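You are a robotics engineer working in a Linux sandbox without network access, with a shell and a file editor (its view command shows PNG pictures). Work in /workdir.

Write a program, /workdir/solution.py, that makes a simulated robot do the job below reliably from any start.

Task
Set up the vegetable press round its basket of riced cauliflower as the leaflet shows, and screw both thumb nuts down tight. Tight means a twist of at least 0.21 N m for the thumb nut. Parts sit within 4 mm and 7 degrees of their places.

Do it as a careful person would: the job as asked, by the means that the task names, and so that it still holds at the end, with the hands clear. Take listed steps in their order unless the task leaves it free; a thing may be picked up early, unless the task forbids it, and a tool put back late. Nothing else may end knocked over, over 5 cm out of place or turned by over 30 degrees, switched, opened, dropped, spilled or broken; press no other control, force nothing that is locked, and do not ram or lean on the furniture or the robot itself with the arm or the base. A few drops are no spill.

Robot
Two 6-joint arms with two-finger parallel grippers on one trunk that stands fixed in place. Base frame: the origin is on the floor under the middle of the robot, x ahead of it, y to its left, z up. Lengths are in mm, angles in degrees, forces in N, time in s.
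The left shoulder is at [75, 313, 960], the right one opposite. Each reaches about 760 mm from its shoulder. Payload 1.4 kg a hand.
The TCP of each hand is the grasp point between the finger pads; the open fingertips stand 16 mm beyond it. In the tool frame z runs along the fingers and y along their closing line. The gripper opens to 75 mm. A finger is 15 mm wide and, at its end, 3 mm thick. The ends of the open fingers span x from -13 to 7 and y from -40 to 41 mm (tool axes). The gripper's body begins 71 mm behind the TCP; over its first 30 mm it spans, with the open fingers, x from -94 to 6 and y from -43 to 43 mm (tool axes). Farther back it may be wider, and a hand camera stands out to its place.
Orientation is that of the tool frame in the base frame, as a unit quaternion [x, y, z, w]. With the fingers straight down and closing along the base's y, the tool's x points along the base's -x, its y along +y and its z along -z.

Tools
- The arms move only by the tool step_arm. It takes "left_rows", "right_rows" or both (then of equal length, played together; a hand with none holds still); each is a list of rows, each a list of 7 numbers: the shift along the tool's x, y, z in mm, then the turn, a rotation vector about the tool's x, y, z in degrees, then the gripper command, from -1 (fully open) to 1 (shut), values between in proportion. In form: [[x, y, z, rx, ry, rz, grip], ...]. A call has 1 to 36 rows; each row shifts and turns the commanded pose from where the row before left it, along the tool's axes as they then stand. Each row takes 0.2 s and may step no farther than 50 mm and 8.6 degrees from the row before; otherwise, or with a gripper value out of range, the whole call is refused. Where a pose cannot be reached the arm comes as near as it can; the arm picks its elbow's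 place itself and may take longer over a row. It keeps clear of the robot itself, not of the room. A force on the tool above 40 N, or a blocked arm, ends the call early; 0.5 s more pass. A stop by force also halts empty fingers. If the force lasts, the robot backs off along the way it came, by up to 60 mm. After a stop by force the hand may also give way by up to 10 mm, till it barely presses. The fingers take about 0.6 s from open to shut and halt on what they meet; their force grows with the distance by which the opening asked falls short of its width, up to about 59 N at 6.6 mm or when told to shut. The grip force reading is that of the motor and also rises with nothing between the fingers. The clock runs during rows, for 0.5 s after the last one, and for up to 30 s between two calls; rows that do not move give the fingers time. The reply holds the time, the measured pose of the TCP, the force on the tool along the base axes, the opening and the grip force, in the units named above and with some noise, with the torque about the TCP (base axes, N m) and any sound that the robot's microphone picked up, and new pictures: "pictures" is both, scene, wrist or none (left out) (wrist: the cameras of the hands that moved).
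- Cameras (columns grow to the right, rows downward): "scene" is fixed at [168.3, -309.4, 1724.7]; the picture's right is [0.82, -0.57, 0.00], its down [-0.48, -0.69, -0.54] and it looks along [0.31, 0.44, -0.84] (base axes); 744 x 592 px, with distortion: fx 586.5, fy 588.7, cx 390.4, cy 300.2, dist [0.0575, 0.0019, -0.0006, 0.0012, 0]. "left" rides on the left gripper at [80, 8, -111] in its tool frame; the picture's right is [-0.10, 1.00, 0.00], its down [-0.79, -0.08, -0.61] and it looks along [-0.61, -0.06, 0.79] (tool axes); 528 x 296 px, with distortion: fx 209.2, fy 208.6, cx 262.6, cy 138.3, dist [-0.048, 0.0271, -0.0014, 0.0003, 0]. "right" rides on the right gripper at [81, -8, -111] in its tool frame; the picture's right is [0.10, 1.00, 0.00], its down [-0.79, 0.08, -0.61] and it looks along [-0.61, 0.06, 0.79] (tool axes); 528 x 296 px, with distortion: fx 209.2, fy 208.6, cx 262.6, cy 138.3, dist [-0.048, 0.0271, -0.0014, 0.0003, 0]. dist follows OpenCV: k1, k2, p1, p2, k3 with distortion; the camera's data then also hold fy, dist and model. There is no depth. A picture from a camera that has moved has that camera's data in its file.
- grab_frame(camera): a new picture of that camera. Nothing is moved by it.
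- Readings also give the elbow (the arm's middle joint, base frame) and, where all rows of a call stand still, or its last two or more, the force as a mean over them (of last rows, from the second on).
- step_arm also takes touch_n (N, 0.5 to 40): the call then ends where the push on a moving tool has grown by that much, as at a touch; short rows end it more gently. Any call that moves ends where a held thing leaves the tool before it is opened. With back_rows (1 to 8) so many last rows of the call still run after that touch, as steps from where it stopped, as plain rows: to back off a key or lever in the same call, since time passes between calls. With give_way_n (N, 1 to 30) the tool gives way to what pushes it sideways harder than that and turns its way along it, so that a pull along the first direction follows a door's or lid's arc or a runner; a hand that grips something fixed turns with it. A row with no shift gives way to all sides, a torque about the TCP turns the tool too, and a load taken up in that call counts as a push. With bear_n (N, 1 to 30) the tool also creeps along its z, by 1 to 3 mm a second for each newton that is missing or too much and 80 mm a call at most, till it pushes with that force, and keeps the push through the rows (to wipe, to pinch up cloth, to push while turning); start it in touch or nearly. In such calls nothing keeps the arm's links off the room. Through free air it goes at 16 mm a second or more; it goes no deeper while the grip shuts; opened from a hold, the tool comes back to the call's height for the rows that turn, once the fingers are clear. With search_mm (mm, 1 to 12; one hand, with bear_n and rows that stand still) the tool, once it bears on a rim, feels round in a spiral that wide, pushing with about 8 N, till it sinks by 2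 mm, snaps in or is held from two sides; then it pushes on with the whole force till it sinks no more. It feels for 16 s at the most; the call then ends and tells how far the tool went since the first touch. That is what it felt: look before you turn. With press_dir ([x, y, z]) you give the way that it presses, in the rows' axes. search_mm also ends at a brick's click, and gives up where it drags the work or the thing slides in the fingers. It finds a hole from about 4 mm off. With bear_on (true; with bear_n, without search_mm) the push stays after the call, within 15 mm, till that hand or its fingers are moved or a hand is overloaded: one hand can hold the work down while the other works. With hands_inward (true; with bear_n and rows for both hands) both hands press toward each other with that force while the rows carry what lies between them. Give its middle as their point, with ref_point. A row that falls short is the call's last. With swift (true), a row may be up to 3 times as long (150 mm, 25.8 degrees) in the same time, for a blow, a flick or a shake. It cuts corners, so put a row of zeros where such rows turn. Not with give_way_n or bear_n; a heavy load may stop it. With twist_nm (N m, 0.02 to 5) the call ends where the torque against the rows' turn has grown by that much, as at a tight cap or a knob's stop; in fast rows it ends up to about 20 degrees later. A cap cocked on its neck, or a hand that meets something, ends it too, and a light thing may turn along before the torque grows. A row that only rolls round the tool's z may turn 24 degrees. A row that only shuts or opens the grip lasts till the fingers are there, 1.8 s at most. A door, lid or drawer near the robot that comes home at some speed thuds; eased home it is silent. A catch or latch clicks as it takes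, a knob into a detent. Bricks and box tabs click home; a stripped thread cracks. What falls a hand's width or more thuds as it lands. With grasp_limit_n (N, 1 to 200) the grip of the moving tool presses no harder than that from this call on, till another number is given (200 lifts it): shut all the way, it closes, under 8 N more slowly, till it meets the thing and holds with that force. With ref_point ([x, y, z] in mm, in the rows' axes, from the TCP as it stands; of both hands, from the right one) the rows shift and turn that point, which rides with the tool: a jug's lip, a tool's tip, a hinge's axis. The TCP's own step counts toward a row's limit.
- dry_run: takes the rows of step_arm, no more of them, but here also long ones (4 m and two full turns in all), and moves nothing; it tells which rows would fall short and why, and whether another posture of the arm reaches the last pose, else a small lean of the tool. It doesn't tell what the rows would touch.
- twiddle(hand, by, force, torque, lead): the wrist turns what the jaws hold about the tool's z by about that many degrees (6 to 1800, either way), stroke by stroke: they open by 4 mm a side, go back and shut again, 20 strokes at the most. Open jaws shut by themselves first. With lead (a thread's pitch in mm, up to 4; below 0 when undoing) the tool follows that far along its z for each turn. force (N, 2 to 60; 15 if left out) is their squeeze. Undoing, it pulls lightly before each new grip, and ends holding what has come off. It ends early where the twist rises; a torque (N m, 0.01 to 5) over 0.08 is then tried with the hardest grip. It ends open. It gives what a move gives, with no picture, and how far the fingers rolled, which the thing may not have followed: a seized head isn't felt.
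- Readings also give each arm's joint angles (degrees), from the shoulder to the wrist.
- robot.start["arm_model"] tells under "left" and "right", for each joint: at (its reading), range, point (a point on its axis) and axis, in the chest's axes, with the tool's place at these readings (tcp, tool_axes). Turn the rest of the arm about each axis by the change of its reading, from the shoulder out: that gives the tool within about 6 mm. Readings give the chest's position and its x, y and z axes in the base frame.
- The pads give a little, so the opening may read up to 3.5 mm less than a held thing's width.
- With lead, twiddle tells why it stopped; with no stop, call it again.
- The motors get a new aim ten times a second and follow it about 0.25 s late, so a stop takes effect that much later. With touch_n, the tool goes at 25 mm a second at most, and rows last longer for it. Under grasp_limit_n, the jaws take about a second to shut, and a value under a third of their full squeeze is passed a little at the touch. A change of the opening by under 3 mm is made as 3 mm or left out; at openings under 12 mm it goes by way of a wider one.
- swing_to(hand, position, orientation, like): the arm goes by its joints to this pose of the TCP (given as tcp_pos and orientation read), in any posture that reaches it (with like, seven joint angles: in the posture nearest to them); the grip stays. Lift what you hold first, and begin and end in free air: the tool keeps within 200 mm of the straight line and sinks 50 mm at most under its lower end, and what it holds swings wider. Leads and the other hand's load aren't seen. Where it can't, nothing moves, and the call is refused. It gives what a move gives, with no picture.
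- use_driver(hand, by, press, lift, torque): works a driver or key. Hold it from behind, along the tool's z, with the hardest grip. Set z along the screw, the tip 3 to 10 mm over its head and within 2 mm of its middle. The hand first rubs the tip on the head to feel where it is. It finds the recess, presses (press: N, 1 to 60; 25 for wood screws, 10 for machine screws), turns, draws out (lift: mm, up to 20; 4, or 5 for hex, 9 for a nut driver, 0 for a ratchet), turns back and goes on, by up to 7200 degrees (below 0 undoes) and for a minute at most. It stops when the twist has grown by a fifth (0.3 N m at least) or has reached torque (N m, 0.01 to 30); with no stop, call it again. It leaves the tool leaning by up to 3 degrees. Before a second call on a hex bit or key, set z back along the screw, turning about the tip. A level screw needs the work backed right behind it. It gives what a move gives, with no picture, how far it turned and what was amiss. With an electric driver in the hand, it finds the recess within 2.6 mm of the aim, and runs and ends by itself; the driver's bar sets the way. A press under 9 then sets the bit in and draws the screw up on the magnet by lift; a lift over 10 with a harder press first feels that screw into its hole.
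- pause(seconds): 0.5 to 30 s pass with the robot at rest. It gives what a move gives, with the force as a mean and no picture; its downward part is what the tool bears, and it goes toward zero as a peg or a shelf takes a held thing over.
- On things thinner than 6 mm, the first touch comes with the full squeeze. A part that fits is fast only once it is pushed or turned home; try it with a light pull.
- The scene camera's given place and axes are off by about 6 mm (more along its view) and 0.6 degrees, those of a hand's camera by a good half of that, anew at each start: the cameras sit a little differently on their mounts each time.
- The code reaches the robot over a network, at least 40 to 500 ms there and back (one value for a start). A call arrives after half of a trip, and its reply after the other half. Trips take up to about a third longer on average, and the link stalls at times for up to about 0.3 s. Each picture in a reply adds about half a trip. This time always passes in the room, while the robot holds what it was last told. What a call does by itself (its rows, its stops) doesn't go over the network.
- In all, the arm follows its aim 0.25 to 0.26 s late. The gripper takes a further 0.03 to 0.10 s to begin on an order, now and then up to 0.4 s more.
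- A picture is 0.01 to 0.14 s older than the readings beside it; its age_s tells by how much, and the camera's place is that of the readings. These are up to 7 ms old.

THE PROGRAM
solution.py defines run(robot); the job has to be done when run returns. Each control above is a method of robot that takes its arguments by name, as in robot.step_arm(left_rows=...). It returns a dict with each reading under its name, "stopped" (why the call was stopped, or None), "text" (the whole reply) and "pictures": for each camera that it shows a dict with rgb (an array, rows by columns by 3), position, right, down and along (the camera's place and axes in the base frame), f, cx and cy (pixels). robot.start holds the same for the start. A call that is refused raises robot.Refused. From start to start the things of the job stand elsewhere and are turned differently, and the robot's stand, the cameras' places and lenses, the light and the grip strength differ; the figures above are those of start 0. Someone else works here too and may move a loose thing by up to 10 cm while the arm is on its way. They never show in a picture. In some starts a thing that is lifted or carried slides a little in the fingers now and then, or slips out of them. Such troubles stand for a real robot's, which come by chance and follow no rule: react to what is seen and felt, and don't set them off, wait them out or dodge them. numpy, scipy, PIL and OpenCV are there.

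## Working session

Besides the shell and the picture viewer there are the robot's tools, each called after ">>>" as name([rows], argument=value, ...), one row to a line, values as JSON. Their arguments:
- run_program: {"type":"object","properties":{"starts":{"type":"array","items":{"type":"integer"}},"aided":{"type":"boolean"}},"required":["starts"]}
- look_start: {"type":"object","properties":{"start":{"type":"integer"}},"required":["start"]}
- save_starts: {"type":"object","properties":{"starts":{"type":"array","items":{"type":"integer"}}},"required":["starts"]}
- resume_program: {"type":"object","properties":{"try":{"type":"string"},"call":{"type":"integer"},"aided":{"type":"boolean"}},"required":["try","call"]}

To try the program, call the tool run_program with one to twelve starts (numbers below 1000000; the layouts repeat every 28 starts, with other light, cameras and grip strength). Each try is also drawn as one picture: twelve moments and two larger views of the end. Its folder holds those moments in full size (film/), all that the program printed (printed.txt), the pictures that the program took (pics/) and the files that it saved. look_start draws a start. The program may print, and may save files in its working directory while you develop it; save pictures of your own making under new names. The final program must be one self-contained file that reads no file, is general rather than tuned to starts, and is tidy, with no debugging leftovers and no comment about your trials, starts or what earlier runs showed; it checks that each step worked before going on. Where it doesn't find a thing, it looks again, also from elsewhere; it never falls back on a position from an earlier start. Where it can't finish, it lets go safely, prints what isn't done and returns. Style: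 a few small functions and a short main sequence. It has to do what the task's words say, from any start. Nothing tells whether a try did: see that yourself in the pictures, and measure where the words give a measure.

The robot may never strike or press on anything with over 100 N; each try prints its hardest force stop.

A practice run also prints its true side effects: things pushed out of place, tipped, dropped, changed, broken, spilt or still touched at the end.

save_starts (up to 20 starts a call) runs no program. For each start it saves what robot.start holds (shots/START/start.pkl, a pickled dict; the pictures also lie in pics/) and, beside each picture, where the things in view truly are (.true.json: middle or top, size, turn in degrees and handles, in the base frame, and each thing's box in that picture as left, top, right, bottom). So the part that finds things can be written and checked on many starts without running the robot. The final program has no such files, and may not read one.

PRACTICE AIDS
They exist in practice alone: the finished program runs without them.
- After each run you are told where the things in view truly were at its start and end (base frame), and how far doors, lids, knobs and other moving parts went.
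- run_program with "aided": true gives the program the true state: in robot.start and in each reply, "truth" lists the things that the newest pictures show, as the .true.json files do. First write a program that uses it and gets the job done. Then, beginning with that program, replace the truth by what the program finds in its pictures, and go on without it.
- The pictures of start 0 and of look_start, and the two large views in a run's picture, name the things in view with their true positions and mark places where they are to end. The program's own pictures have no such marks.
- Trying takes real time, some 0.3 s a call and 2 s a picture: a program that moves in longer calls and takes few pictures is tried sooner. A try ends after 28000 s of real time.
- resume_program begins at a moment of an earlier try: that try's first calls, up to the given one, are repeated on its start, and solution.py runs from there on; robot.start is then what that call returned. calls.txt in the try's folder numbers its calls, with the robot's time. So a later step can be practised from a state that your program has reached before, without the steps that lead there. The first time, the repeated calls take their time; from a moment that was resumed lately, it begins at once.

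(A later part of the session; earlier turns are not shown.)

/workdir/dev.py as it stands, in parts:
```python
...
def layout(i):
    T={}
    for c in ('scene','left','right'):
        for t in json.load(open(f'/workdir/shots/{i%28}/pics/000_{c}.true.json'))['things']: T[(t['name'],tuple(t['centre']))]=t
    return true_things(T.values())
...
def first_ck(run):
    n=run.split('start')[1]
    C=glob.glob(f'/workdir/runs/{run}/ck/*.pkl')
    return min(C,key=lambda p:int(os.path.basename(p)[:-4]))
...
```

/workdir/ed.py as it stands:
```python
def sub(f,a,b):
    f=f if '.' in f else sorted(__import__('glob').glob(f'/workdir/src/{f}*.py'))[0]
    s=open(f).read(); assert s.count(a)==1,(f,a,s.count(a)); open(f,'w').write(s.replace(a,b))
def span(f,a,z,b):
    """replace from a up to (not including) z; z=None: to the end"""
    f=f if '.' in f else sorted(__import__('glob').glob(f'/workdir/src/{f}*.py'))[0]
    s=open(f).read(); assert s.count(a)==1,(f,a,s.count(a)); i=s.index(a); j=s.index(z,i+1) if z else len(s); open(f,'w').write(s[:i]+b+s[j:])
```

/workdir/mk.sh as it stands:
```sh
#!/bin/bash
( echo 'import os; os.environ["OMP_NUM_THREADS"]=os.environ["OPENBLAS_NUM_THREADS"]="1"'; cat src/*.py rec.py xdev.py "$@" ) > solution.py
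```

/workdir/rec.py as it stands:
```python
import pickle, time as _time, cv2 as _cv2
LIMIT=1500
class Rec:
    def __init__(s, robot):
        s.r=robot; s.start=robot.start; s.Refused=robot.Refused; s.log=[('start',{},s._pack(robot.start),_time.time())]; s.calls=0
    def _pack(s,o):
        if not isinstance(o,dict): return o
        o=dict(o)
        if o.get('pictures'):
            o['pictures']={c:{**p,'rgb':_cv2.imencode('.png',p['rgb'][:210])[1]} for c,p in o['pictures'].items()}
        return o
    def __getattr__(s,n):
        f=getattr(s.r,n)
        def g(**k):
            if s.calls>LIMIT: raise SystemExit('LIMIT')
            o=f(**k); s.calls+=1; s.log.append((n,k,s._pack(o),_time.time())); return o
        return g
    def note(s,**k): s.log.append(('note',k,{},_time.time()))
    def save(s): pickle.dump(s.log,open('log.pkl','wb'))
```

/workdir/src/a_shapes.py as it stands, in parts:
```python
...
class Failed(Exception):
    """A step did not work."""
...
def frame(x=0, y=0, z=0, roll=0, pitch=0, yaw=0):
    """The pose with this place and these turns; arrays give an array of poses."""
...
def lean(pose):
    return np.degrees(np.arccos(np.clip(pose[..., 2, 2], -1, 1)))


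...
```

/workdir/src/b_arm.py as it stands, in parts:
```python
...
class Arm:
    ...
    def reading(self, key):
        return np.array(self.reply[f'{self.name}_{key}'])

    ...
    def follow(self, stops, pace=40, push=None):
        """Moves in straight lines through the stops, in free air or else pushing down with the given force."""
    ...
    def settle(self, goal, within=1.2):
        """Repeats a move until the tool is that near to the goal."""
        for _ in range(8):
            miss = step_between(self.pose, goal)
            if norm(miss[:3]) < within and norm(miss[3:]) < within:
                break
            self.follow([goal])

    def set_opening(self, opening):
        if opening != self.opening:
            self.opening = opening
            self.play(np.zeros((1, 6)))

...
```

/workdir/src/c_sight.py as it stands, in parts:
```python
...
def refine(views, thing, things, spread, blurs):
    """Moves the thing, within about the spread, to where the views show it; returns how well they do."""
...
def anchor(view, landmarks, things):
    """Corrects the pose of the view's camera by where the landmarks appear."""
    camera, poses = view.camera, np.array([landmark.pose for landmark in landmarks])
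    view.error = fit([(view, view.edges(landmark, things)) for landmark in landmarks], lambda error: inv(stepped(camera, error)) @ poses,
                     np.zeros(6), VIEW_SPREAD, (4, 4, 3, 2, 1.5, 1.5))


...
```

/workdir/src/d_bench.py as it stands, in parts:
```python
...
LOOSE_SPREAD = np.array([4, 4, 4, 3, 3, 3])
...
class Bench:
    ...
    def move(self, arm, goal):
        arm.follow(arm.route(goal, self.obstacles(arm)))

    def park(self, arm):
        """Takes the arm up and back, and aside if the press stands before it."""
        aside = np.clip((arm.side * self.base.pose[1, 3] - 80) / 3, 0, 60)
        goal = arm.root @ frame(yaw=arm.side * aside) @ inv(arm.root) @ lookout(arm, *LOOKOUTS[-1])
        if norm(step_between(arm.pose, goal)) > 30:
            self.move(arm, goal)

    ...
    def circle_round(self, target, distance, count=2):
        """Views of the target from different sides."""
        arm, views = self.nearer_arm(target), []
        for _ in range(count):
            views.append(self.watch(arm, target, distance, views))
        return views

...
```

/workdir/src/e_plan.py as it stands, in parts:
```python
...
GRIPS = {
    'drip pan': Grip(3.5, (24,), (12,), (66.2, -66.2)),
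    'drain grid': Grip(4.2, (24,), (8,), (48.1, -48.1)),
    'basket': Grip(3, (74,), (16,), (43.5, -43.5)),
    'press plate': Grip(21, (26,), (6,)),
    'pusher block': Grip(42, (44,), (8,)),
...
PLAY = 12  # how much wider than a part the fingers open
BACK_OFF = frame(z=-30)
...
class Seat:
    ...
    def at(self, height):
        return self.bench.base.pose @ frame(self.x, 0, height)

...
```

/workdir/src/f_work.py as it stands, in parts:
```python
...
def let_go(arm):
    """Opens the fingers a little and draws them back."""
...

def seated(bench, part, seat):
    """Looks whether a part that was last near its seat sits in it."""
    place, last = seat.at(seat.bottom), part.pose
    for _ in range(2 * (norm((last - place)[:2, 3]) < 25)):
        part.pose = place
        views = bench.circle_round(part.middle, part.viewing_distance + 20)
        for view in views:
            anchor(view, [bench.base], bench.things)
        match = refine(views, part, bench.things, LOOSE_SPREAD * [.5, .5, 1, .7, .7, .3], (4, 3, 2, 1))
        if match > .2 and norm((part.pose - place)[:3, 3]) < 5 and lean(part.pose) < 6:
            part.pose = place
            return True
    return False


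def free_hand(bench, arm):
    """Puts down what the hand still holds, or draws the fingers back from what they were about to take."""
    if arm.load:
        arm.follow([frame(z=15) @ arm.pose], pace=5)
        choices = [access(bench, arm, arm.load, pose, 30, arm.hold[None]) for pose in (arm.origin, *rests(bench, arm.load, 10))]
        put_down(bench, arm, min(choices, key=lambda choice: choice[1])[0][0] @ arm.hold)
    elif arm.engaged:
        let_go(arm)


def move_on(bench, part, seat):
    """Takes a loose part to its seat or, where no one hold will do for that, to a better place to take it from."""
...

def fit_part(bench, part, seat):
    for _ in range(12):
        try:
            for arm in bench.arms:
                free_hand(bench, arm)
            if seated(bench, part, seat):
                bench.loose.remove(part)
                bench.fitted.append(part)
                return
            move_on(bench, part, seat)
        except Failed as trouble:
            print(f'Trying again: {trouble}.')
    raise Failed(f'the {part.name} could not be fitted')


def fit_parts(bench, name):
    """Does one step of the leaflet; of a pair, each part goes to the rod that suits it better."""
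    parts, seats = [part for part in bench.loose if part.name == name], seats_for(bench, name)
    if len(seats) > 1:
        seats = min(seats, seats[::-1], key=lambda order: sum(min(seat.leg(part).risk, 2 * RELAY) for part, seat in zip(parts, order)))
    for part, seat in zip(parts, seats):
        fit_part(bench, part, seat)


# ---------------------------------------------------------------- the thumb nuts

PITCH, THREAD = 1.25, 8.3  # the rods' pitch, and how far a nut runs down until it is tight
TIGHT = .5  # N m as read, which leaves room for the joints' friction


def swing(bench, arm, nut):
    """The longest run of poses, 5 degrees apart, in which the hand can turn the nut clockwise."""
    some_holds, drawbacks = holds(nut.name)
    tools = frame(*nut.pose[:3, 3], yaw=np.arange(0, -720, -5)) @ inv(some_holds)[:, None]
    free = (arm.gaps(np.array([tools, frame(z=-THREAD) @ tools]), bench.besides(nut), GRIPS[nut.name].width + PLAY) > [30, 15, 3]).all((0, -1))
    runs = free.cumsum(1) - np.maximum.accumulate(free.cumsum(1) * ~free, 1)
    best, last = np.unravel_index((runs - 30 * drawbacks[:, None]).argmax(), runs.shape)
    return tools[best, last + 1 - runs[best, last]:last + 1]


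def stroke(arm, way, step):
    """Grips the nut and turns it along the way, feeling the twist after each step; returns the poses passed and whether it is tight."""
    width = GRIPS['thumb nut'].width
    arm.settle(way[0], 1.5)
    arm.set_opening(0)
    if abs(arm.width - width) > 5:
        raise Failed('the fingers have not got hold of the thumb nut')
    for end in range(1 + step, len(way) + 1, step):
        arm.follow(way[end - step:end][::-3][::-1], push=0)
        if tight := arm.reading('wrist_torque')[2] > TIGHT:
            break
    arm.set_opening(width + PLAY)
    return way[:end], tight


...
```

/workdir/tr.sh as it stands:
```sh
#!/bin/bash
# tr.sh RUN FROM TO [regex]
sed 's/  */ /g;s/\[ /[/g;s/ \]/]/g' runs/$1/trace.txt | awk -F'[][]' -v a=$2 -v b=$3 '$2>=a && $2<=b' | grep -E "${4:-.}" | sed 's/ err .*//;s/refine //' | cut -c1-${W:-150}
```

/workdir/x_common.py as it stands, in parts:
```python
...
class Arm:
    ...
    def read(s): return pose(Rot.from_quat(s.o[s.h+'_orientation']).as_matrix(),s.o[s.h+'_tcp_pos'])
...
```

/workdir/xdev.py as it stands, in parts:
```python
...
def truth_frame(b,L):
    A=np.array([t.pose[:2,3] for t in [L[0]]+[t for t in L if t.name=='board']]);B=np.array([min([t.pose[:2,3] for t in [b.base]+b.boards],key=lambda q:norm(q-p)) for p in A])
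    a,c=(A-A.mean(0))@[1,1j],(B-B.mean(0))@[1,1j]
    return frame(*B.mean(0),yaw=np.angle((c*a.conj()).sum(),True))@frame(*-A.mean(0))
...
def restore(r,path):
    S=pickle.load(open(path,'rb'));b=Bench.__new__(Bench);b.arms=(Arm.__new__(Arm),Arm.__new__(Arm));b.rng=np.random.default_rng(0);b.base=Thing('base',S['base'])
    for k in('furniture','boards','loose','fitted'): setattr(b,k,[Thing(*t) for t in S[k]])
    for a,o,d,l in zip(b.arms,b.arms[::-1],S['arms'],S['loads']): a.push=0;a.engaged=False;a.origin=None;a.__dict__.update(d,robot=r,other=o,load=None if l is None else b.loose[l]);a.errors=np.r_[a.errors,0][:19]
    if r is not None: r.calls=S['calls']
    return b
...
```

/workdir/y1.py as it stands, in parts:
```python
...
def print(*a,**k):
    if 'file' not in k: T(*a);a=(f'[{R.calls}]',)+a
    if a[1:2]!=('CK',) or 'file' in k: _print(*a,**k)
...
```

>>> run_program(starts=[5,7,16,18])

```text
start 5: the program crashed; ended at 167 s after 68 calls; force stops 0; side effects: none; picture: runs/029_start5/film.png
truly, at the start (base frame, mm): press base middle [362.0, -34.0, 857.0], turned -94.0 degrees; drip pan middle [447.0, 318.0, 760.0], turned -92.0 degrees; drain grid middle [251.0, 399.0, 760.0], turned -36.0 degrees; press basket middle [577.0, -295.0, 777.0], turned 143.0 degrees; press plate middle [274.0, -315.0, 765.0], turned -92.0 degrees; pusher block middle [416.0, 188.0, 778.0], turned -26.0 degrees; cross bar middle [294.0, -445.0, 757.0], turned 9.0 degrees; spring middle [478.0, 208.0, 766.0], turned 79.0 degrees; spring collar middle [432.0, 120.0, 749.0], turned 68.0 degrees; spring middle [428.0, -233.0, 766.0], turned 44.0 degrees; spring collar middle [277.0, -199.0, 752.0], turned 122.0 degrees; thumb nut middle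 [330.0, 168.0, 758.0], turned -92.0 degrees; thumb nut middle [213.0, -158.0, 756.0], turned -176.0 degrees; parts board middle [364.0, 267.0, 751.0], turned -92.0 degrees; parts board middle [339.0, -323.0, 751.0], turned -92.0 degrees; press leaflet middle [644.0, 305.0, 873.0], turned -93.0 degrees
truly, at the end (base frame, mm): press base middle [362.0, -34.0, 857.0], turned -94.0 degrees; drip pan middle [447.0, 318.0, 760.0], turned -92.0 degrees; drain grid middle [251.0, 399.0, 760.0], turned -36.0 degrees; press basket middle [577.0, -295.0, 777.0], turned 143.0 degrees; press plate middle [274.0, -315.0, 765.0], turned -92.0 degrees; pusher block middle [416.0, 188.0, 778.0], turned -26.0 degrees; cross bar middle [294.0, -445.0, 757.0], turned 9.0 degrees; spring middle [478.0, 208.0, 766.0], turned 79.0 degrees; spring collar middle [432.0, 120.0, 749.0], turned 68.0 degrees; spring middle [428.0, -233.0, 766.0], turned 44.0 degrees; spring collar middle [277.0, -199.0, 752.0], turned 122.0 degrees; thumb nut middle [330.0, 168.0, 758.0], turned -92.0 degrees; thumb nut middle [213.0, -158.0, 756.0], turned -176.0 degrees; press leaflet middle [644.0, 305.0, 873.0], turned -93.0 degrees; parts board middle [364.0, 267.0, 751.0], turned -92.0 degrees; parts board middle [339.0, -323.0, 751.0], turned -92.0 degrees
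Traceback (most recent call last):
  File "solution.py", line 1420, in run
    try: main(r)
         ~~~~^^^
  File "solution.py", line 1500, in main
    if not b: b=Bench(r);b.survey();checkpoint(b,'survey');T(*[a.errors.round(1) for a in b.arms])
                                                           ~^^^^^^^^^^^^^^^^^^^^^^^^^^^^^^^^^^^^^^
  File "solution.py", line 1456, in T
    print(f'[{R.calls}]',*a,file=_out,flush=True)
    ~~~~~^^^^^^^^^^^^^^^^^^^^^^^^^^^^^^^^^^^^^^^^
  File "solution.py", line 1460, in print
    if a[1:2]!=('CK',) or 'file' in k: _print(*a,**k)
       ^^^^^^^^^^^^^^^
ValueError: The truth value of an array with more than one element is ambiguous. Use a.any() or a.all()

start 7: the program crashed; ended at 183 s after 73 calls; force stops 0; side effects: none; picture: runs/029_start7/film.png
truly, at the start (base frame, mm): press base middle [404.0, 186.0, 857.0], turned 28.0 degrees; drip pan middle [431.0, 552.0, 760.0], turned -84.0 degrees; drain grid middle [230.0, 567.0, 760.0], turned -50.0 degrees; press basket middle [613.0, -77.0, 782.0], turned -77.0 degrees; press plate middle [363.0, -96.0, 765.0], turned -86.0 degrees; pusher block middle [281.0, 405.0, 778.0], turned -158.0 degrees; cross bar middle [391.0, -251.0, 755.0], turned 31.0 degrees; spring middle [536.0, 427.0, 758.0], turned 64.0 degrees; spring collar middle [202.0, 371.0, 749.0], turned 92.0 degrees; spring middle [531.0, -142.0, 766.0], turned -65.0 degrees; spring collar middle [438.0, 17.0, 752.0], turned -44.0 degrees; thumb nut middle [393.0, 330.0, 756.0], turned 0.0 degrees; thumb nut middle [310.0, -8.0, 758.0], turned -139.0 degrees; parts board middle [357.0, 489.0, 751.0], turned -84.0 degrees; parts board middle [428.0, -96.0, 751.0], turned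 -86.0 degrees; press leaflet middle [662.0, 520.0, 873.0], turned -84.0 degrees
truly, at the end (base frame, mm): press base middle [404.0, 186.0, 857.0], turned 28.0 degrees; drip pan middle [431.0, 552.0, 760.0], turned -84.0 degrees; drain grid middle [230.0, 567.0, 760.0], turned -50.0 degrees; press basket middle [613.0, -77.0, 782.0], turned -77.0 degrees; press plate middle [363.0, -96.0, 765.0], turned -86.0 degrees; pusher block middle [281.0, 405.0, 778.0], turned -158.0 degrees; cross bar middle [391.0, -251.0, 755.0], turned 31.0 degrees; spring middle [536.0, 427.0, 758.0], turned 64.0 degrees; spring collar middle [202.0, 371.0, 749.0], turned 92.0 degrees; spring middle [531.0, -142.0, 766.0], turned -65.0 degrees; spring collar middle [438.0, 17.0, 752.0], turned -44.0 degrees; thumb nut middle [393.0, 330.0, 756.0], turned 0.0 degrees; thumb nut middle [310.0, -8.0, 758.0], turned -139.0 degrees; parts board middle [428.0, -96.0, 751.0], turned -86.0 degrees; parts board middle [357.0, 489.0, 751.0], turned -84.0 degrees
Traceback (most recent call last):
  File "solution.py", line 1420, in run
    try: main(r)
         ~~~~^^^
  File "solution.py", line 1500, in main
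    if not b: b=Bench(r);b.survey();checkpoint(b,'survey');T(*[a.errors.round(1) for a in b.arms])
                                                           ~^^^^^^^^^^^^^^^^^^^^^^^^^^^^^^^^^^^^^^
  File "solution.py", line 1456, in T
    print(f'[{R.calls}]',*a,file=_out,flush=True)
    ~~~~~^^^^^^^^^^^^^^^^^^^^^^^^^^^^^^^^^^^^^^^^
  File "solution.py", line 1460, in print
    if a[1:2]!=('CK',) or 'file' in k: _print(*a,**k)
       ^^^^^^^^^^^^^^^
ValueError: The truth value of an array with more than one element is ambiguous. Use a.any() or a.all()

start 16: the program crashed; ended at 158 s after 72 calls; force stops 0; side effects: none; picture: runs/029_start16/film.png
truly, at the start (base frame, mm): press base middle [467.0, -149.0, 857.0], turned 152.0 degrees; drip pan middle [730.0, 68.0, 760.0], turned -128.0 degrees; drain grid middle [601.0, 170.0, 760.0], turned -128.0 degrees; press basket middle [344.0, -484.0, 785.0], turned 176.0 degrees; press plate middle [221.0, -346.0, 765.0], turned -128.0 degrees; pusher block middle [471.0, 109.0, 778.0], turned 16.0 degrees; cross bar middle [179.0, -536.0, 753.0], turned 133.0 degrees; spring middle [656.0, -50.0, 766.0], turned -44.0 degrees; spring collar middle [612.0, -67.0, 752.0], turned 143.0 degrees; spring middle [444.0, -324.0, 758.0], turned -101.0 degrees; spring collar middle [320.0, -303.0, 752.0], turned 67.0 degrees; thumb nut middle [560.0, 2.0, 758.0], turned -35.0 degrees; thumb nut middle [264.0, -221.0, 758.0], turned -111.0 degrees; parts board middle [269.0, -390.0, 751.0], turned -128.0 degrees
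truly, at the end (base frame, mm): press base middle [467.0, -149.0, 857.0], turned 152.0 degrees; drip pan middle [730.0, 68.0, 760.0], turned -128.0 degrees; drain grid middle [601.0, 170.0, 760.0], turned -128.0 degrees; press basket middle [344.0, -484.0, 785.0], turned 176.0 degrees; press plate middle [221.0, -346.0, 765.0], turned -128.0 degrees; pusher block middle [471.0, 109.0, 778.0], turned 16.0 degrees; cross bar middle [179.0, -536.0, 753.0], turned 133.0 degrees; spring middle [656.0, -50.0, 766.0], turned -44.0 degrees; spring collar middle [612.0, -67.0, 752.0], turned 143.0 degrees; spring middle [444.0, -324.0, 758.0], turned -101.0 degrees; spring collar middle [320.0, -303.0, 752.0], turned 67.0 degrees; thumb nut middle [560.0, 2.0, 758.0], turned -35.0 degrees; thumb nut middle [264.0, -221.0, 758.0], turned -111.0 degrees; parts board middle [634.0, 74.0, 751.0], turned -128.0 degrees; press leaflet middle [814.0, -151.0, 873.0], turned -128.0 degrees
Traceback (most recent call last):
  File "solution.py", line 1420, in run
    try: main(r)
         ~~~~^^^
  File "solution.py", line 1500, in main
    if not b: b=Bench(r);b.survey();checkpoint(b,'survey');T(*[a.errors.round(1) for a in b.arms])
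                                                           ~^^^^^^^^^^^^^^^^^^^^^^^^^^^^^^^^^^^^^^
  File "solution.py", line 1456, in T
    print(f'[{R.calls}]',*a,file=_out,flush=True)
    ~~~~~^^^^^^^^^^^^^^^^^^^^^^^^^^^^^^^^^^^^^^^^
  File "solution.py", line 1460, in print
    if a[1:2]!=('CK',) or 'file' in k: _print(*a,**k)
       ^^^^^^^^^^^^^^^
ValueError: The truth value of an array with more than one element is ambiguous. Use a.any() or a.all()

start 18: the program crashed; ended at 221 s after 86 calls; force stops 0; side effects: none; picture: runs/029_start18/film.png
truly, at the start (base frame, mm): press base middle [457.0, 143.0, 857.0], turned -89.0 degrees; drip pan middle [508.0, 493.0, 760.0], turned -89.0 degrees; drain grid middle [323.0, 529.0, 760.0], turned 22.0 degrees; press basket middle [643.0, -66.0, 777.0], turned 39.0 degrees; press plate middle [370.0, -148.0, 765.0], turned -89.0 degrees; pusher block middle [325.0, 407.0, 778.0], turned 130.0 degrees; cross bar middle [596.0, -321.0, 749.0], turned 30.0 degrees; spring middle [561.0, 276.0, 748.0], turned -88.0 degrees; spring collar middle [489.0, 294.0, 749.0], turned 159.0 degrees; spring middle [565.0, -162.0, 766.0], turned -105.0 degrees; spring collar middle [459.0, -27.0, 752.0], turned 149.0 degrees; thumb nut middle [406.0, 282.0, 756.0], turned 1.0 degrees; thumb nut middle [409.0, -25.0, 758.0], turned -177.0 degrees; parts board middle [435.0, -153.0, 751.0], turned -89.0 degrees; parts board middle [429.0, 437.0, 751.0], turned -89.0 degrees
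truly, at the end (base frame, mm): press base middle [457.0, 143.0, 857.0], turned -89.0 degrees; drip pan middle [508.0, 493.0, 760.0], turned -89.0 degrees; drain grid middle [323.0, 529.0, 760.0], turned 22.0 degrees; press basket middle [643.0, -66.0, 777.0], turned 39.0 degrees; press plate middle [370.0, -148.0, 765.0], turned -89.0 degrees; pusher block middle [325.0, 407.0, 778.0], turned 130.0 degrees; cross bar middle [596.0, -321.0, 749.0], turned 30.0 degrees; spring middle [561.0, 276.0, 748.0], turned -88.0 degrees; spring collar middle [489.0, 294.0, 749.0], turned 159.0 degrees; spring middle [565.0, -162.0, 766.0], turned -105.0 degrees; spring collar middle [459.0, -27.0, 752.0], turned 149.0 degrees; thumb nut middle [406.0, 282.0, 756.0], turned 1.0 degrees; thumb nut middle [409.0, -25.0, 758.0], turned -177.0 degrees; parts board middle [429.0, 437.0, 751.0], turned -89.0 degrees; press leaflet middle [727.0, 464.0, 873.0], turned -89.0 degrees; parts board middle [435.0, -153.0, 751.0], turned -89.0 degrees
Traceback (most recent call last):
  File "solution.py", line 1420, in run
    try: main(r)
         ~~~~^^^
  File "solution.py", line 1500, in main
    if not b: b=Bench(r);b.survey();checkpoint(b,'survey');T(*[a.errors.round(1) for a in b.arms])
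                                                           ~^^^^^^^^^^^^^^^^^^^^^^^^^^^^^^^^^^^^^^
  File "solution.py", line 1456, in T
    print(f'[{R.calls}]',*a,file=_out,flush=True)
    ~~~~~^^^^^^^^^^^^^^^^^^^^^^^^^^^^^^^^^^^^^^^^
  File "solution.py", line 1460, in print
    if a[1:2]!=('CK',) or 'file' in k: _print(*a,**k)
       ^^^^^^^^^^^^^^^
ValueError: The truth value of an array with more than one element is ambiguous. Use a.any() or a.all()
```

```bash
cd /workdir && python3 - <<'E'
from ed import *
sub('y1.py',"if a[1:2]!=('CK',) or 'file' in k:","if 'file' in k or str(a[1])!='CK':")
E
cat > sv.py <<'E'
"""survey result vs truth"""
from dev import *
for run in sum((runs(p) for p in sys.argv[1:]),[]):
    b=restore(None,first_ck(run));L=layout(int(run.split('start')[1]));M=truth_frame(b,L);s=run+' '+os.path.basename(first_ck(run))
    for t in L:
        if t.name in GRIPS:
            t.pose=M@t.pose;d=min(norm(p.middle-t.middle) for p in b.loose if p.name==t.name)
            if d>6: s+=f' {t.name}:{d:.0f}'
    print(s,'elbow',[a.errors[18].round(1) for a in b.arms])
E
python3 sv.py 029; for s in 5 7 16 18; do echo == $s; ./tr.sh 029_start$s 0 100; done
```

```text
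029_start16 72.pkl elbow [np.float64(0.1), np.float64(-0.4)]
029_start18 86.pkl elbow [np.float64(-0.1), np.float64(0.1)]
029_start5 68.pkl elbow [np.float64(-0.3), np.float64(-0.1)]
029_start7 73.pkl elbow [np.float64(0.3), np.float64(-0.1)]
== 5
[63] spot drain grid 30 12786 0.81 [249. 396. 760.] 1
[63] spot basket 30 12786 0.75 [575. -298. 777.] 1
[63] spot drip pan 30 12786 0.53 [446. 314. 760.] 0
[63] spot press plate 30 12786 0.7 [272. -316. 765.] 4
[63] spot pusher block 30 12786 0.66 [414. 186. 778.] 1
[63] spot collar 30 12786 0.67 [275. -201. 753.] 2
[63] spot collar 30 12786 0.54 [431. 118. 749.] 32
[63] spot thumb nut 30 12786 0.69 [328. 166. 759.] 2
[63] spot thumb nut 30 12786 0.57 [211. -161. 755.] 89
[63] spot spring 30 12786 0.54 [426. -236. 766.] 1
[63] spot spring 30 12786 0.5 [477. 204. 766.] 2
[63] spot cross bar 30 12786 0.85 [291. -447. 758.] 2
[68] inspect 0.37 [0.4 0.32] d [-0.6 0.9 -1.5] [0.6 -0.5 -0.] lean 1.0
[68] spot spring 2 2500 0.55 [476. 205. 766.] 2
[68] inspect 0.37 [0.4 0.31] d [0.1 0.3 -1.5] [0.3 1.5 -0.] lean 1.0
[68] CK 68 survey
== 7
[63] spot drain grid 30 13517 0.69 [237. 563. 760.] 0
[63] spot basket 30 13517 0.59 [618. -80. 782.] 7
[63] spot drip pan 30 13517 0.59 [437. 550. 761.] 1
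[63] spot press plate 30 13517 0.66 [367. -97. 764.] 3
[63] spot pusher block 30 13517 0.74 [287. 403. 778.] 1
[63] spot collar 30 13517 0.65 [443. 15. 753.] 2
[63] spot collar 30 13517 0.41 [209. 368. 749.] 26
[63] spot thumb nut 30 13517 0.64 [314. -10. 759.] 5
[63] spot thumb nut 30 13517 0.53 [398. 328. 756.] 94
[63] spot spring 30 13517 0.56 [543. 425. 758.] 4
[63] spot spring 30 13517 0.47 [534. -142. 767.] 10
[63] spot cross bar 30 13517 0.67 [396. -253. 756.] 2
[68] inspect 0.42 [0.39 0.4] d [-1.1 0. 0.6] [-0.4 0.9 0.] lean 26.8
[68] spot collar 2 2500 0.39 [208. 368. 749.] 25
[68] inspect 0.42 [0.4 0.39] d [-0.8 0.1 0.3] [-0.8 0.3 0.] lean 25.8
[73] inspect 0.22 [0.21 0.22] d [1.3 -4.5 -3.7] [-1.5 -7.6 0.1] lean 3.2
[73] spot spring 2 2500 0.5 [534. -145. 766.] 1
[73] inspect 0.25 [0.25 0.23] d [0.4 -1. -1.9] [-0.7 -0.6 0.] lean 2.1
[73] CK 73 survey
== 16
[64] spot drain grid 30 12037 0.68 [607. 169. 760.] 0
[64] spot basket 30 12037 0.59 [353. -487. 785.] 0
[64] spot drip pan 30 12037 0.57 [737. 66. 761.] 1
[64] spot press plate 30 12037 0.71 [232. -347. 765.] 4
[64] spot pusher block 30 12037 0.72 [479. 106. 778.] 1
[64] spot collar 30 12037 0.6 [329. -305. 752.] 0
[64] spot collar 30 12037 0.45 [620. -69. 754.] 9
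[64] spot thumb nut 30 12037 0.62 [568. -0. 759.] 3
[64] spot thumb nut 30 12037 0.54 [274. -222. 759.] 5
[64] spot spring 30 12037 0.6 [453. -327. 758.] 3
[64] spot spring 30 12037 0.48 [664. -52. 766.] 1
[64] spot cross bar 30 12037 0.56 [185. -537. 758.] 0
[68] inspect 0.6 [0.57 0.55] d [1.2 0.1 -3.] [1.4 4.3 -0.1] lean 4.6
[68] spot collar 2 2500 0.64 [620. -70. 753.] 1
[68] inspect 0.61 [0.58 0.55] d [0.2 0. -0.2] [0.2 0.9 -0.] lean 3.7
[72] inspect 0.42 [0.37 0.43] d [3.1 -0.6 -2.] [-0.7 2. -0.] lean 1.2
[72] spot spring 2 2500 0.54 [665. -54. 766.] 1
[72] inspect 0.42 [0.38 0.43] d [0.3 0. -0.3] [-0.2 0.2 -0.] lean 1.4
[72] CK 72 survey
== 18
[63] spot drain grid 30 13722 0.79 [315. 529. 760.] 0
[63] spot basket 30 13722 0.54 [636. -65. 778.] 1
[63] spot drip pan 30 13722 0.43 [495. 493. 760.] 0
[63] spot press plate 30 13722 0.73 [364. -147. 764.] 2
[63] spot pusher block 30 13722 0.77 [315. 407. 778.] 0
[63] spot collar 30 13722 0.47 [454. -27. 753.] 4
[63] spot collar 30 13722 0.49 [483. 294. 749.] 30
[63] spot thumb nut 30 13722 0.59 [402. -24. 759.] 5
[63] spot thumb nut 30 13722 0.37 [398. 283. 756.] 97
[63] spot spring 30 13722 0.52 [559. -160. 766.] 1
[63] spot spring 30 13722 0.31 [554. 291. 754.] 71
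[63] spot cross bar 30 13722 0.55 [590. -319. 750.] 1
[68] inspect 0.46 [0.47 0.42] d [2.4 0.7 0.3] [0. -0.2 -0.1] lean 0.2
[68] spot drip pan 2 2500 0.49 [498. 492. 760.] 0
[68] inspect 0.46 [0.48 0.42] d [-0.1 1. 0.] [0. 0.3 0.] lean 0.3
[73] inspect 0.48 [0.49 0.41] d [-0.8 1.5 -0.4] [1.7 -0.6 0.] lean 5.8
[73] spot collar 2 2500 0.59 [453. -26. 753.] 3
[73] inspect 0.49 [0.51 0.41] d [0.7 0. -0.2] [0.4 -0.7 0.] lean 4.1
[78] inspect 0.49 [0.31 0.61] d [-1.3 0.5 0.1] [-3.7 1. 0.4] lean 31.2
[78] spot collar 2 2500 0.61 [482. 295. 749.] 29
[78] inspect 0.45 [0.42 0.43] d [-0.9 -0.4 0.9] [-0.4 -0.4 0.1] lean 28.9
[82] inspect 0.32 [0.22 0.4] d [-0.8 1.9 0.8] [-1.5 -3.5 -0.] lean 94.0
[82] spot thumb nut 2 2500 0.56 [397. 283. 755.] 87
[82] inspect 0.42 [0.42 0.39] d [0.5 -0.3 1.3] [0.3 3.1 0.] lean 89.6
[86] inspect -0.08 [-0.09 -0.06] d [-0.2 -5.1 -4.5] [3.3 0.7 0.] lean 71.9
[86] spot spring 2 2500 0.55 [556. 276. 749.] 89
[86] inspect 0.26 [0.24 0.25] d [-3.2 0.3 -0.6] [1.8 0. -0.] lean 89.0
[86] CK 86 survey
```

```bash
cd /workdir && for r in 027_start2 027_start4 028_start24 028_start15; do echo == $r; W=230 ./tr.sh $r 0 3000 stroke | grep -B2 True; done; cat runs/028_start24/printed.txt | tail -5; ls runs/028_start24
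```

```text
== 027_start2
[940] stroke left 35 145 False 0.07 0.06 0.03 0.05 0.09 0.07 0.10 0.06 0.05 0.08 0.05 0.09 0.06 0.15 0.10
[958] stroke left 35 145 False 0.02 0.12 0.12 0.11 0.08 0.08 0.10 0.09 0.09 0.10 0.14 0.06 0.07 0.12 0.08
[974] stroke left 35 125 True 0.00 0.02 0.00 0.06 0.06 0.13 0.13 0.11 0.16 0.09 0.15 0.13 1.44
[999] stroke right 40 145 False -0.02 0.07 0.09 0.08 0.13 0.13 0.11 0.11 0.19 0.11 0.10 0.15 0.05 0.08 0.14
[1018] stroke right 40 125 True -0.04 0.07 0.08 0.11 0.07 0.15 0.15 0.19 0.15 0.12 0.18 0.34 1.22
== 027_start4
[1065] stroke left 40 65 False -0.03 0.06
[1095] stroke left 5 225 False 0.04 0.06 0.03 0.06 0.06 0.06 0.06 0.03 0.03 0.04 0.07 0.03 0.05 0.02 0.07 0.10 0.08 0.10 0.15 0.12 0.10 0.09 -0.02
[1116] stroke left 5 165 True -0.02 0.09 0.07 0.07 0.12 0.04 0.11 0.09 0.06 0.13 0.18 0.10 0.12 0.15 0.11 0.14 0.94
[1134] stroke left 35 115 False 0.07 0.06 0.08 0.13 0.13 0.15 0.13 0.17 0.16 0.12 0.12 0.18
[1153] stroke left 35 115 False 0.06 0.13 0.10 0.18 0.14 0.13 0.10 0.18 0.10 0.19 0.12 0.23
[1159] stroke left 35 25 True 0.04 0.49 1.84
== 028_start24
[971] stroke left 20 160 False 0.02 0.03 0.06 0.04 0.05 0.05 0.06 0.05 0.05 0.02 0.07 0.07 0.06 0.07 0.04 0.07 0.06 0.05 0.07 0.07 0.07 0.08 0.09 0.07 0.05 0.09 0.04 0.02 0.07 0.07 0.12 0.07
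[1006] stroke left 20 160 False -0.02 0.03 0.07 0.02 0.08 0.07 0.07 0.09 0.01 0.06 0.08 0.10 0.09 0.09 0.06 0.12 0.10 0.09 0.08 0.10 0.08 0.13 0.07 0.06 0.10 0.08 0.10 0.10 0.08 0.11 0.04 0.08
[1044] stroke left 20 155 True 0.04 0.11 0.14 0.14 0.09 0.09 0.11 0.11 0.13 0.15 0.08 0.13 0.19 0.14 0.11 0.15 0.12 0.11 0.10 0.14 0.09 0.12 0.13 0.17 0.10 0.16 0.15 0.12 0.18 0.11 0.79
[1080] stroke left 35 150 False -0.01 0.04 0.16 0.14 0.06 0.10 0.09 0.10 0.10 0.14 0.08 0.10 0.13 0.10 0.11 0.16 0.12 0.16 0.17 0.10 0.17 0.15 0.17 0.15 0.09 0.06 0.14 0.16 0.09 0.11
[1114] stroke left 35 150 False 0.10 0.14 0.18 0.11 0.19 0.15 0.16 0.14 0.14 0.13 0.12 0.15 0.12 0.13 0.22 0.10 0.11 0.16 0.10 0.14 0.13 0.15 0.25 0.16 0.19 0.18 0.14 0.13 0.13 0.21
[1134] stroke left 35 85 True 0.05 0.14 0.13 0.10 0.14 0.13 0.20 0.13 0.14 0.23 0.14 0.13 0.15 0.17 0.22 0.19 1.10
== 028_start15
[775] stroke left 5 235 False -0.01 -0.03 0.02 0.03 0.08 0.07 0.09 0.04 0.04 0.03 0.08 0.05 0.07 0.07 -0.03 0.06 0.04 0.06 0.05 0.02 0.00 0.06 0.09 0.01 0.07 0.09 0.02 0.02 0.05 0.01 0.05 0.06 0.02 0.03 0.05 0.04 0.05 0.05 0.07 0.
[824] stroke left 5 235 False -0.04 0.09 0.04 0.03 0.10 0.07 0.05 0.05 0.07 0.04 0.04 0.05 0.05 0.08 0.09 0.05 0.09 0.05 0.07 0.12 0.11 0.10 0.03 0.07 0.08 0.06 0.04 0.10 0.06 0.13 0.10 0.08 0.11 0.02 0.14 0.03 0.09 0.12 0.09 0.07
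[866] stroke left 5 200 True -0.05 0.10 0.06 0.05 0.11 0.08 0.09 0.14 0.08 0.13 0.13 0.11 0.15 0.09 0.10 0.09 0.14 0.10 0.11 0.18 0.13 0.08 0.17 0.16 0.15 0.19 0.21 0.15 0.16 0.21 0.18 0.17 0.12 0.17 0.20 0.25 0.47 0.37 0.08 0.53
[924] stroke left 10 270 False -0.02 0.06 0.16 0.02 0.02 0.08 0.09 0.05 0.02 0.13 0.03 0.11 0.08 0.05 0.14 -0.03 0.03 0.13 0.10 0.07 0.07 0.16 0.12 0.05 0.11 0.09 0.13 0.11 0.11 0.06 0.11 0.14 0.12 0.09 0.11 0.09 0.16 0.13 0.04 0.
[950] stroke left 10 110 True 0.08 0.11 0.21 0.18 0.19 0.13 0.17 0.17 0.15 0.17 0.15 0.15 0.14 0.17 0.16 0.16 0.17 0.15 0.19 0.17 0.15 0.91
[644] Trying again: neither hand can take the thumb nut to its place.
[651] Trying again: the thumb nut is no longer where it was.
[660] Trying again: the thumb nut is no longer where it was.
[669] Trying again: the thumb nut is no longer where it was.
[1135] done
calls.txt
ck
film
film.png
log.pkl
pics
printed.txt
solution.py
trace.txt
```

```bash
cd /workdir && python3 - <<'E'
from ed import *
span('f','def seated(','def free_hand','''def sits_at(bench, part, place):
    """Looks whether the part sits at about that place in the press, and notes where it is seen."""
    part.pose = place
    views = bench.circle_round(part.middle, part.viewing_distance + 20)
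    for view in views:
        anchor(view, [bench.base], bench.things)
    match = refine(views, part, bench.things, LOOSE_SPREAD * [.5, .5, 1, .7, .7, .3], (4, 3, 2, 1))
    return match > .2 and norm((part.pose - place)[:3, 3]) < 5 and lean(part.pose) < 6


''')
span('f','def fit_part(bench','def fit_parts','''def fit_part(bench, part, seat):
    """Tells whether the part is seen in its seat, and moves it on if it isn't."""
    place = seat.at(seat.bottom)
    if norm((part.pose - place)[:2, 3]) < 25 and any(sits_at(bench, part, place) for _ in range(2)):
        part.pose = place
        return True
    move_on(bench, part, seat)
    return False


def persist(bench, step, part, target, tries):
    """Repeats a step, each time with empty hands, until it tells that it is done."""
    for _ in range(tries):
        try:
            for arm in bench.arms:
                free_hand(bench, arm)
            if step(bench, part, target):
                return
        except Failed as trouble:
            print(f'Trying again: {trouble}.')
    raise Failed(f'the {part.name} does not get into its place')


''')
sub('f','''        fit_part(bench, part, seat)
''','''        persist(bench, fit_part, part, seat, 12)
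        bench.loose.remove(part)
        bench.fitted.append(part)
''')
span('f','PITCH, THREAD','def swing','''PITCH, THREAD = 1.25, 8.3  # the rods' pitch, and how far a nut runs down until it is tight
TIGHT = .34  # N m beyond the usual twist of the running nut, which holds the joints' friction


''')
span('f','def stroke',None,'''def stroke(arm, way, step, twists):
    """Grips the nut and turns it along the way, noting the twist after each step; returns the poses passed and whether it is tight."""
    width = GRIPS['thumb nut'].width
    arm.settle(way[0], 1.5)
    arm.set_opening(0)
    if abs(arm.width - width) > 5:
        raise Failed('the fingers have not got hold of the thumb nut')
    for end in range(1 + step, len(way) + 1, step):
        arm.follow(way[end - step:end][::-3][::-1], push=0)
        twists.append(arm.reading('wrist_torque')[2])
        if tight := twists[-1] > np.median(twists) + TIGHT:
            break
    arm.set_opening(width + PLAY)
    return way[:end], tight


def screw(bench, nut, travel, gently):
    """Turns the nut down, stroke by stroke, by that travel or until it is tight; tells whether it is."""
    arm, way = max(((arm, swing(bench, arm, nut)) for arm in bench.arms), key=lambda choice: len(choice[1]))
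    if len(way) < 6:
        raise Failed('neither hand has room to turn the thumb nut')
    passed, tight, poses_left, twists = way[:len(way) // 2], False, int(travel / PITCH * 72), [.15] * 5
    bench.park(arm.other)
    arm.set_opening(GRIPS[nut.name].width + PLAY)
    bench.move(arm, passed[-1] @ BACK_OFF)
    arm.engaged = True
    while poses_left > 4 and not tight:
        arm.follow(passed[::3][::-1])
        passed, tight = stroke(arm, way[:poses_left], 1 if gently else len(way[1:poses_left]), twists)
        down, poses_left = frame(z=(1 - len(passed)) * PITCH / 72), poses_left + 1 - len(passed)
        way, passed, nut.pose = down @ way, down @ passed, down @ nut.pose
    let_go(arm)
    return tight


def run_down(bench, nut, place):
    """Turns the nut down to just above its last place; tells whether it is seen to have come down."""
    screw(bench, nut, (nut.pose - place)[2, 3] - 2, gently=False)
    return height_over(bench, nut, place) < 4.5


def tighten(bench, nut, place):
    """Screws the nut on until it is tight; tells whether it is, and is seen in its last place."""
    tight = screw(bench, nut, (nut.pose - place)[2, 3] + 2.5, gently=True)
    return height_over(bench, nut, place) < 2 and tight


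def height_over(bench, nut, place):
    """Looks how far the nut has still to go down its rod to that place."""
    expected = nut.pose
    height = np.clip(((nut.pose if sits_at(bench, nut, expected) else expected) - place)[2, 3], 0, THREAD)
    nut.pose = frame(z=height) @ place
    return height


def tighten_nuts(bench):
    """Runs both nuts down to their collars, so that the bar stays level, and then screws each one tight."""
    places = {part: frame(z=-THREAD) @ part.pose for part in bench.fitted if part.name == 'thumb nut'}
    for step in (run_down, tighten):
        for nut, place in places.items():
            persist(bench, step, nut, place, 4)
''')
E
grep -n "seated" *.py src/*.py | head; for r in 027_start2 027_start4 028_start24 028_start15; do ./tr.sh $r 0 3000 '==|check_seat'| tail -4; done
```

```text
solution.py:1254:def seated(bench, part, seat):
solution.py:1299:            if seated(bench, part, seat):
[646] check_seat 0.46 [0.43 0.43] d [-0.4 -1. 0.5] [1.1 1.3 -0.] lean 1.7
[646] == thumb nut
[687] check_seat 0.46 [0.5 0.36] d [-1.3 -0.5 0.6] [-1.8 -0.5 -0.] lean 1.8
[736] check_seat 0.52 [0.43 0.55] d [-1.1 0.6 -0.7] [-2.4 0.6 -0.] lean 2.4
[777] check_seat 0.5 [0.47 0.46] d [-0.2 -0.3 1.3] [0. -0.6 -0.] lean 0.6
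[777] == thumb nut
[828] check_seat 0.4 [0.36 0.4] d [-0.4 -0.3 -0.1] [-1.1 1.6 0.] lean 2.0
[875] check_seat 0.47 [0.45 0.44] d [-0.3 -0.5 0.] [1. 2.4 0.] lean 2.6
[586] check_seat 0.46 [0.35 0.5] d [-0.3 -0.2 -0.2] [0.1 0.6 -0.] lean 0.6
[586] == thumb nut
[631] check_seat 0.45 [0.47 0.38] d [-1.7 -0. -0.4] [-3.1 -0.6 -0.] lean 3.2
[745] check_seat 0.41 [0.43 0.34] d [-0.3 0.1 -2.6] [-2.8 -0.9 0.] lean 2.9
[556] check_seat 0.52 [0.53 0.44] d [-0.2 -0.5 0.7] [1.4 -0.4 -0.] lean 1.4
[556] == thumb nut
[603] check_seat 0.55 [0.59 0.45] d [-1. -0.2 -0.8] [-0.7 2.9 0.] lean 3.0
[641] check_seat 0.52 [0.51 0.47] d [-1. 0.1 0.4] [-2.2 0.2 0.] lean 2.2
```

```bash
cd /workdir && python3 - <<'E'
from ed import *
sub('f','''    height = np.clip(((nut.pose if sits_at(bench, nut, expected) else expected) - place)[2, 3], 0, THREAD)
''','''    seen = sits_at(bench, nut, expected) or sits_at(bench, nut, frame(z=THREAD - 1) @ place)
    height = np.clip(((nut.pose if seen else expected) - place)[2, 3], 0, THREAD)
''')
E
./mk.sh y1.py; python3 -c "import ast;ast.parse(open('solution.py').read())"
```

```text
(no output)
```

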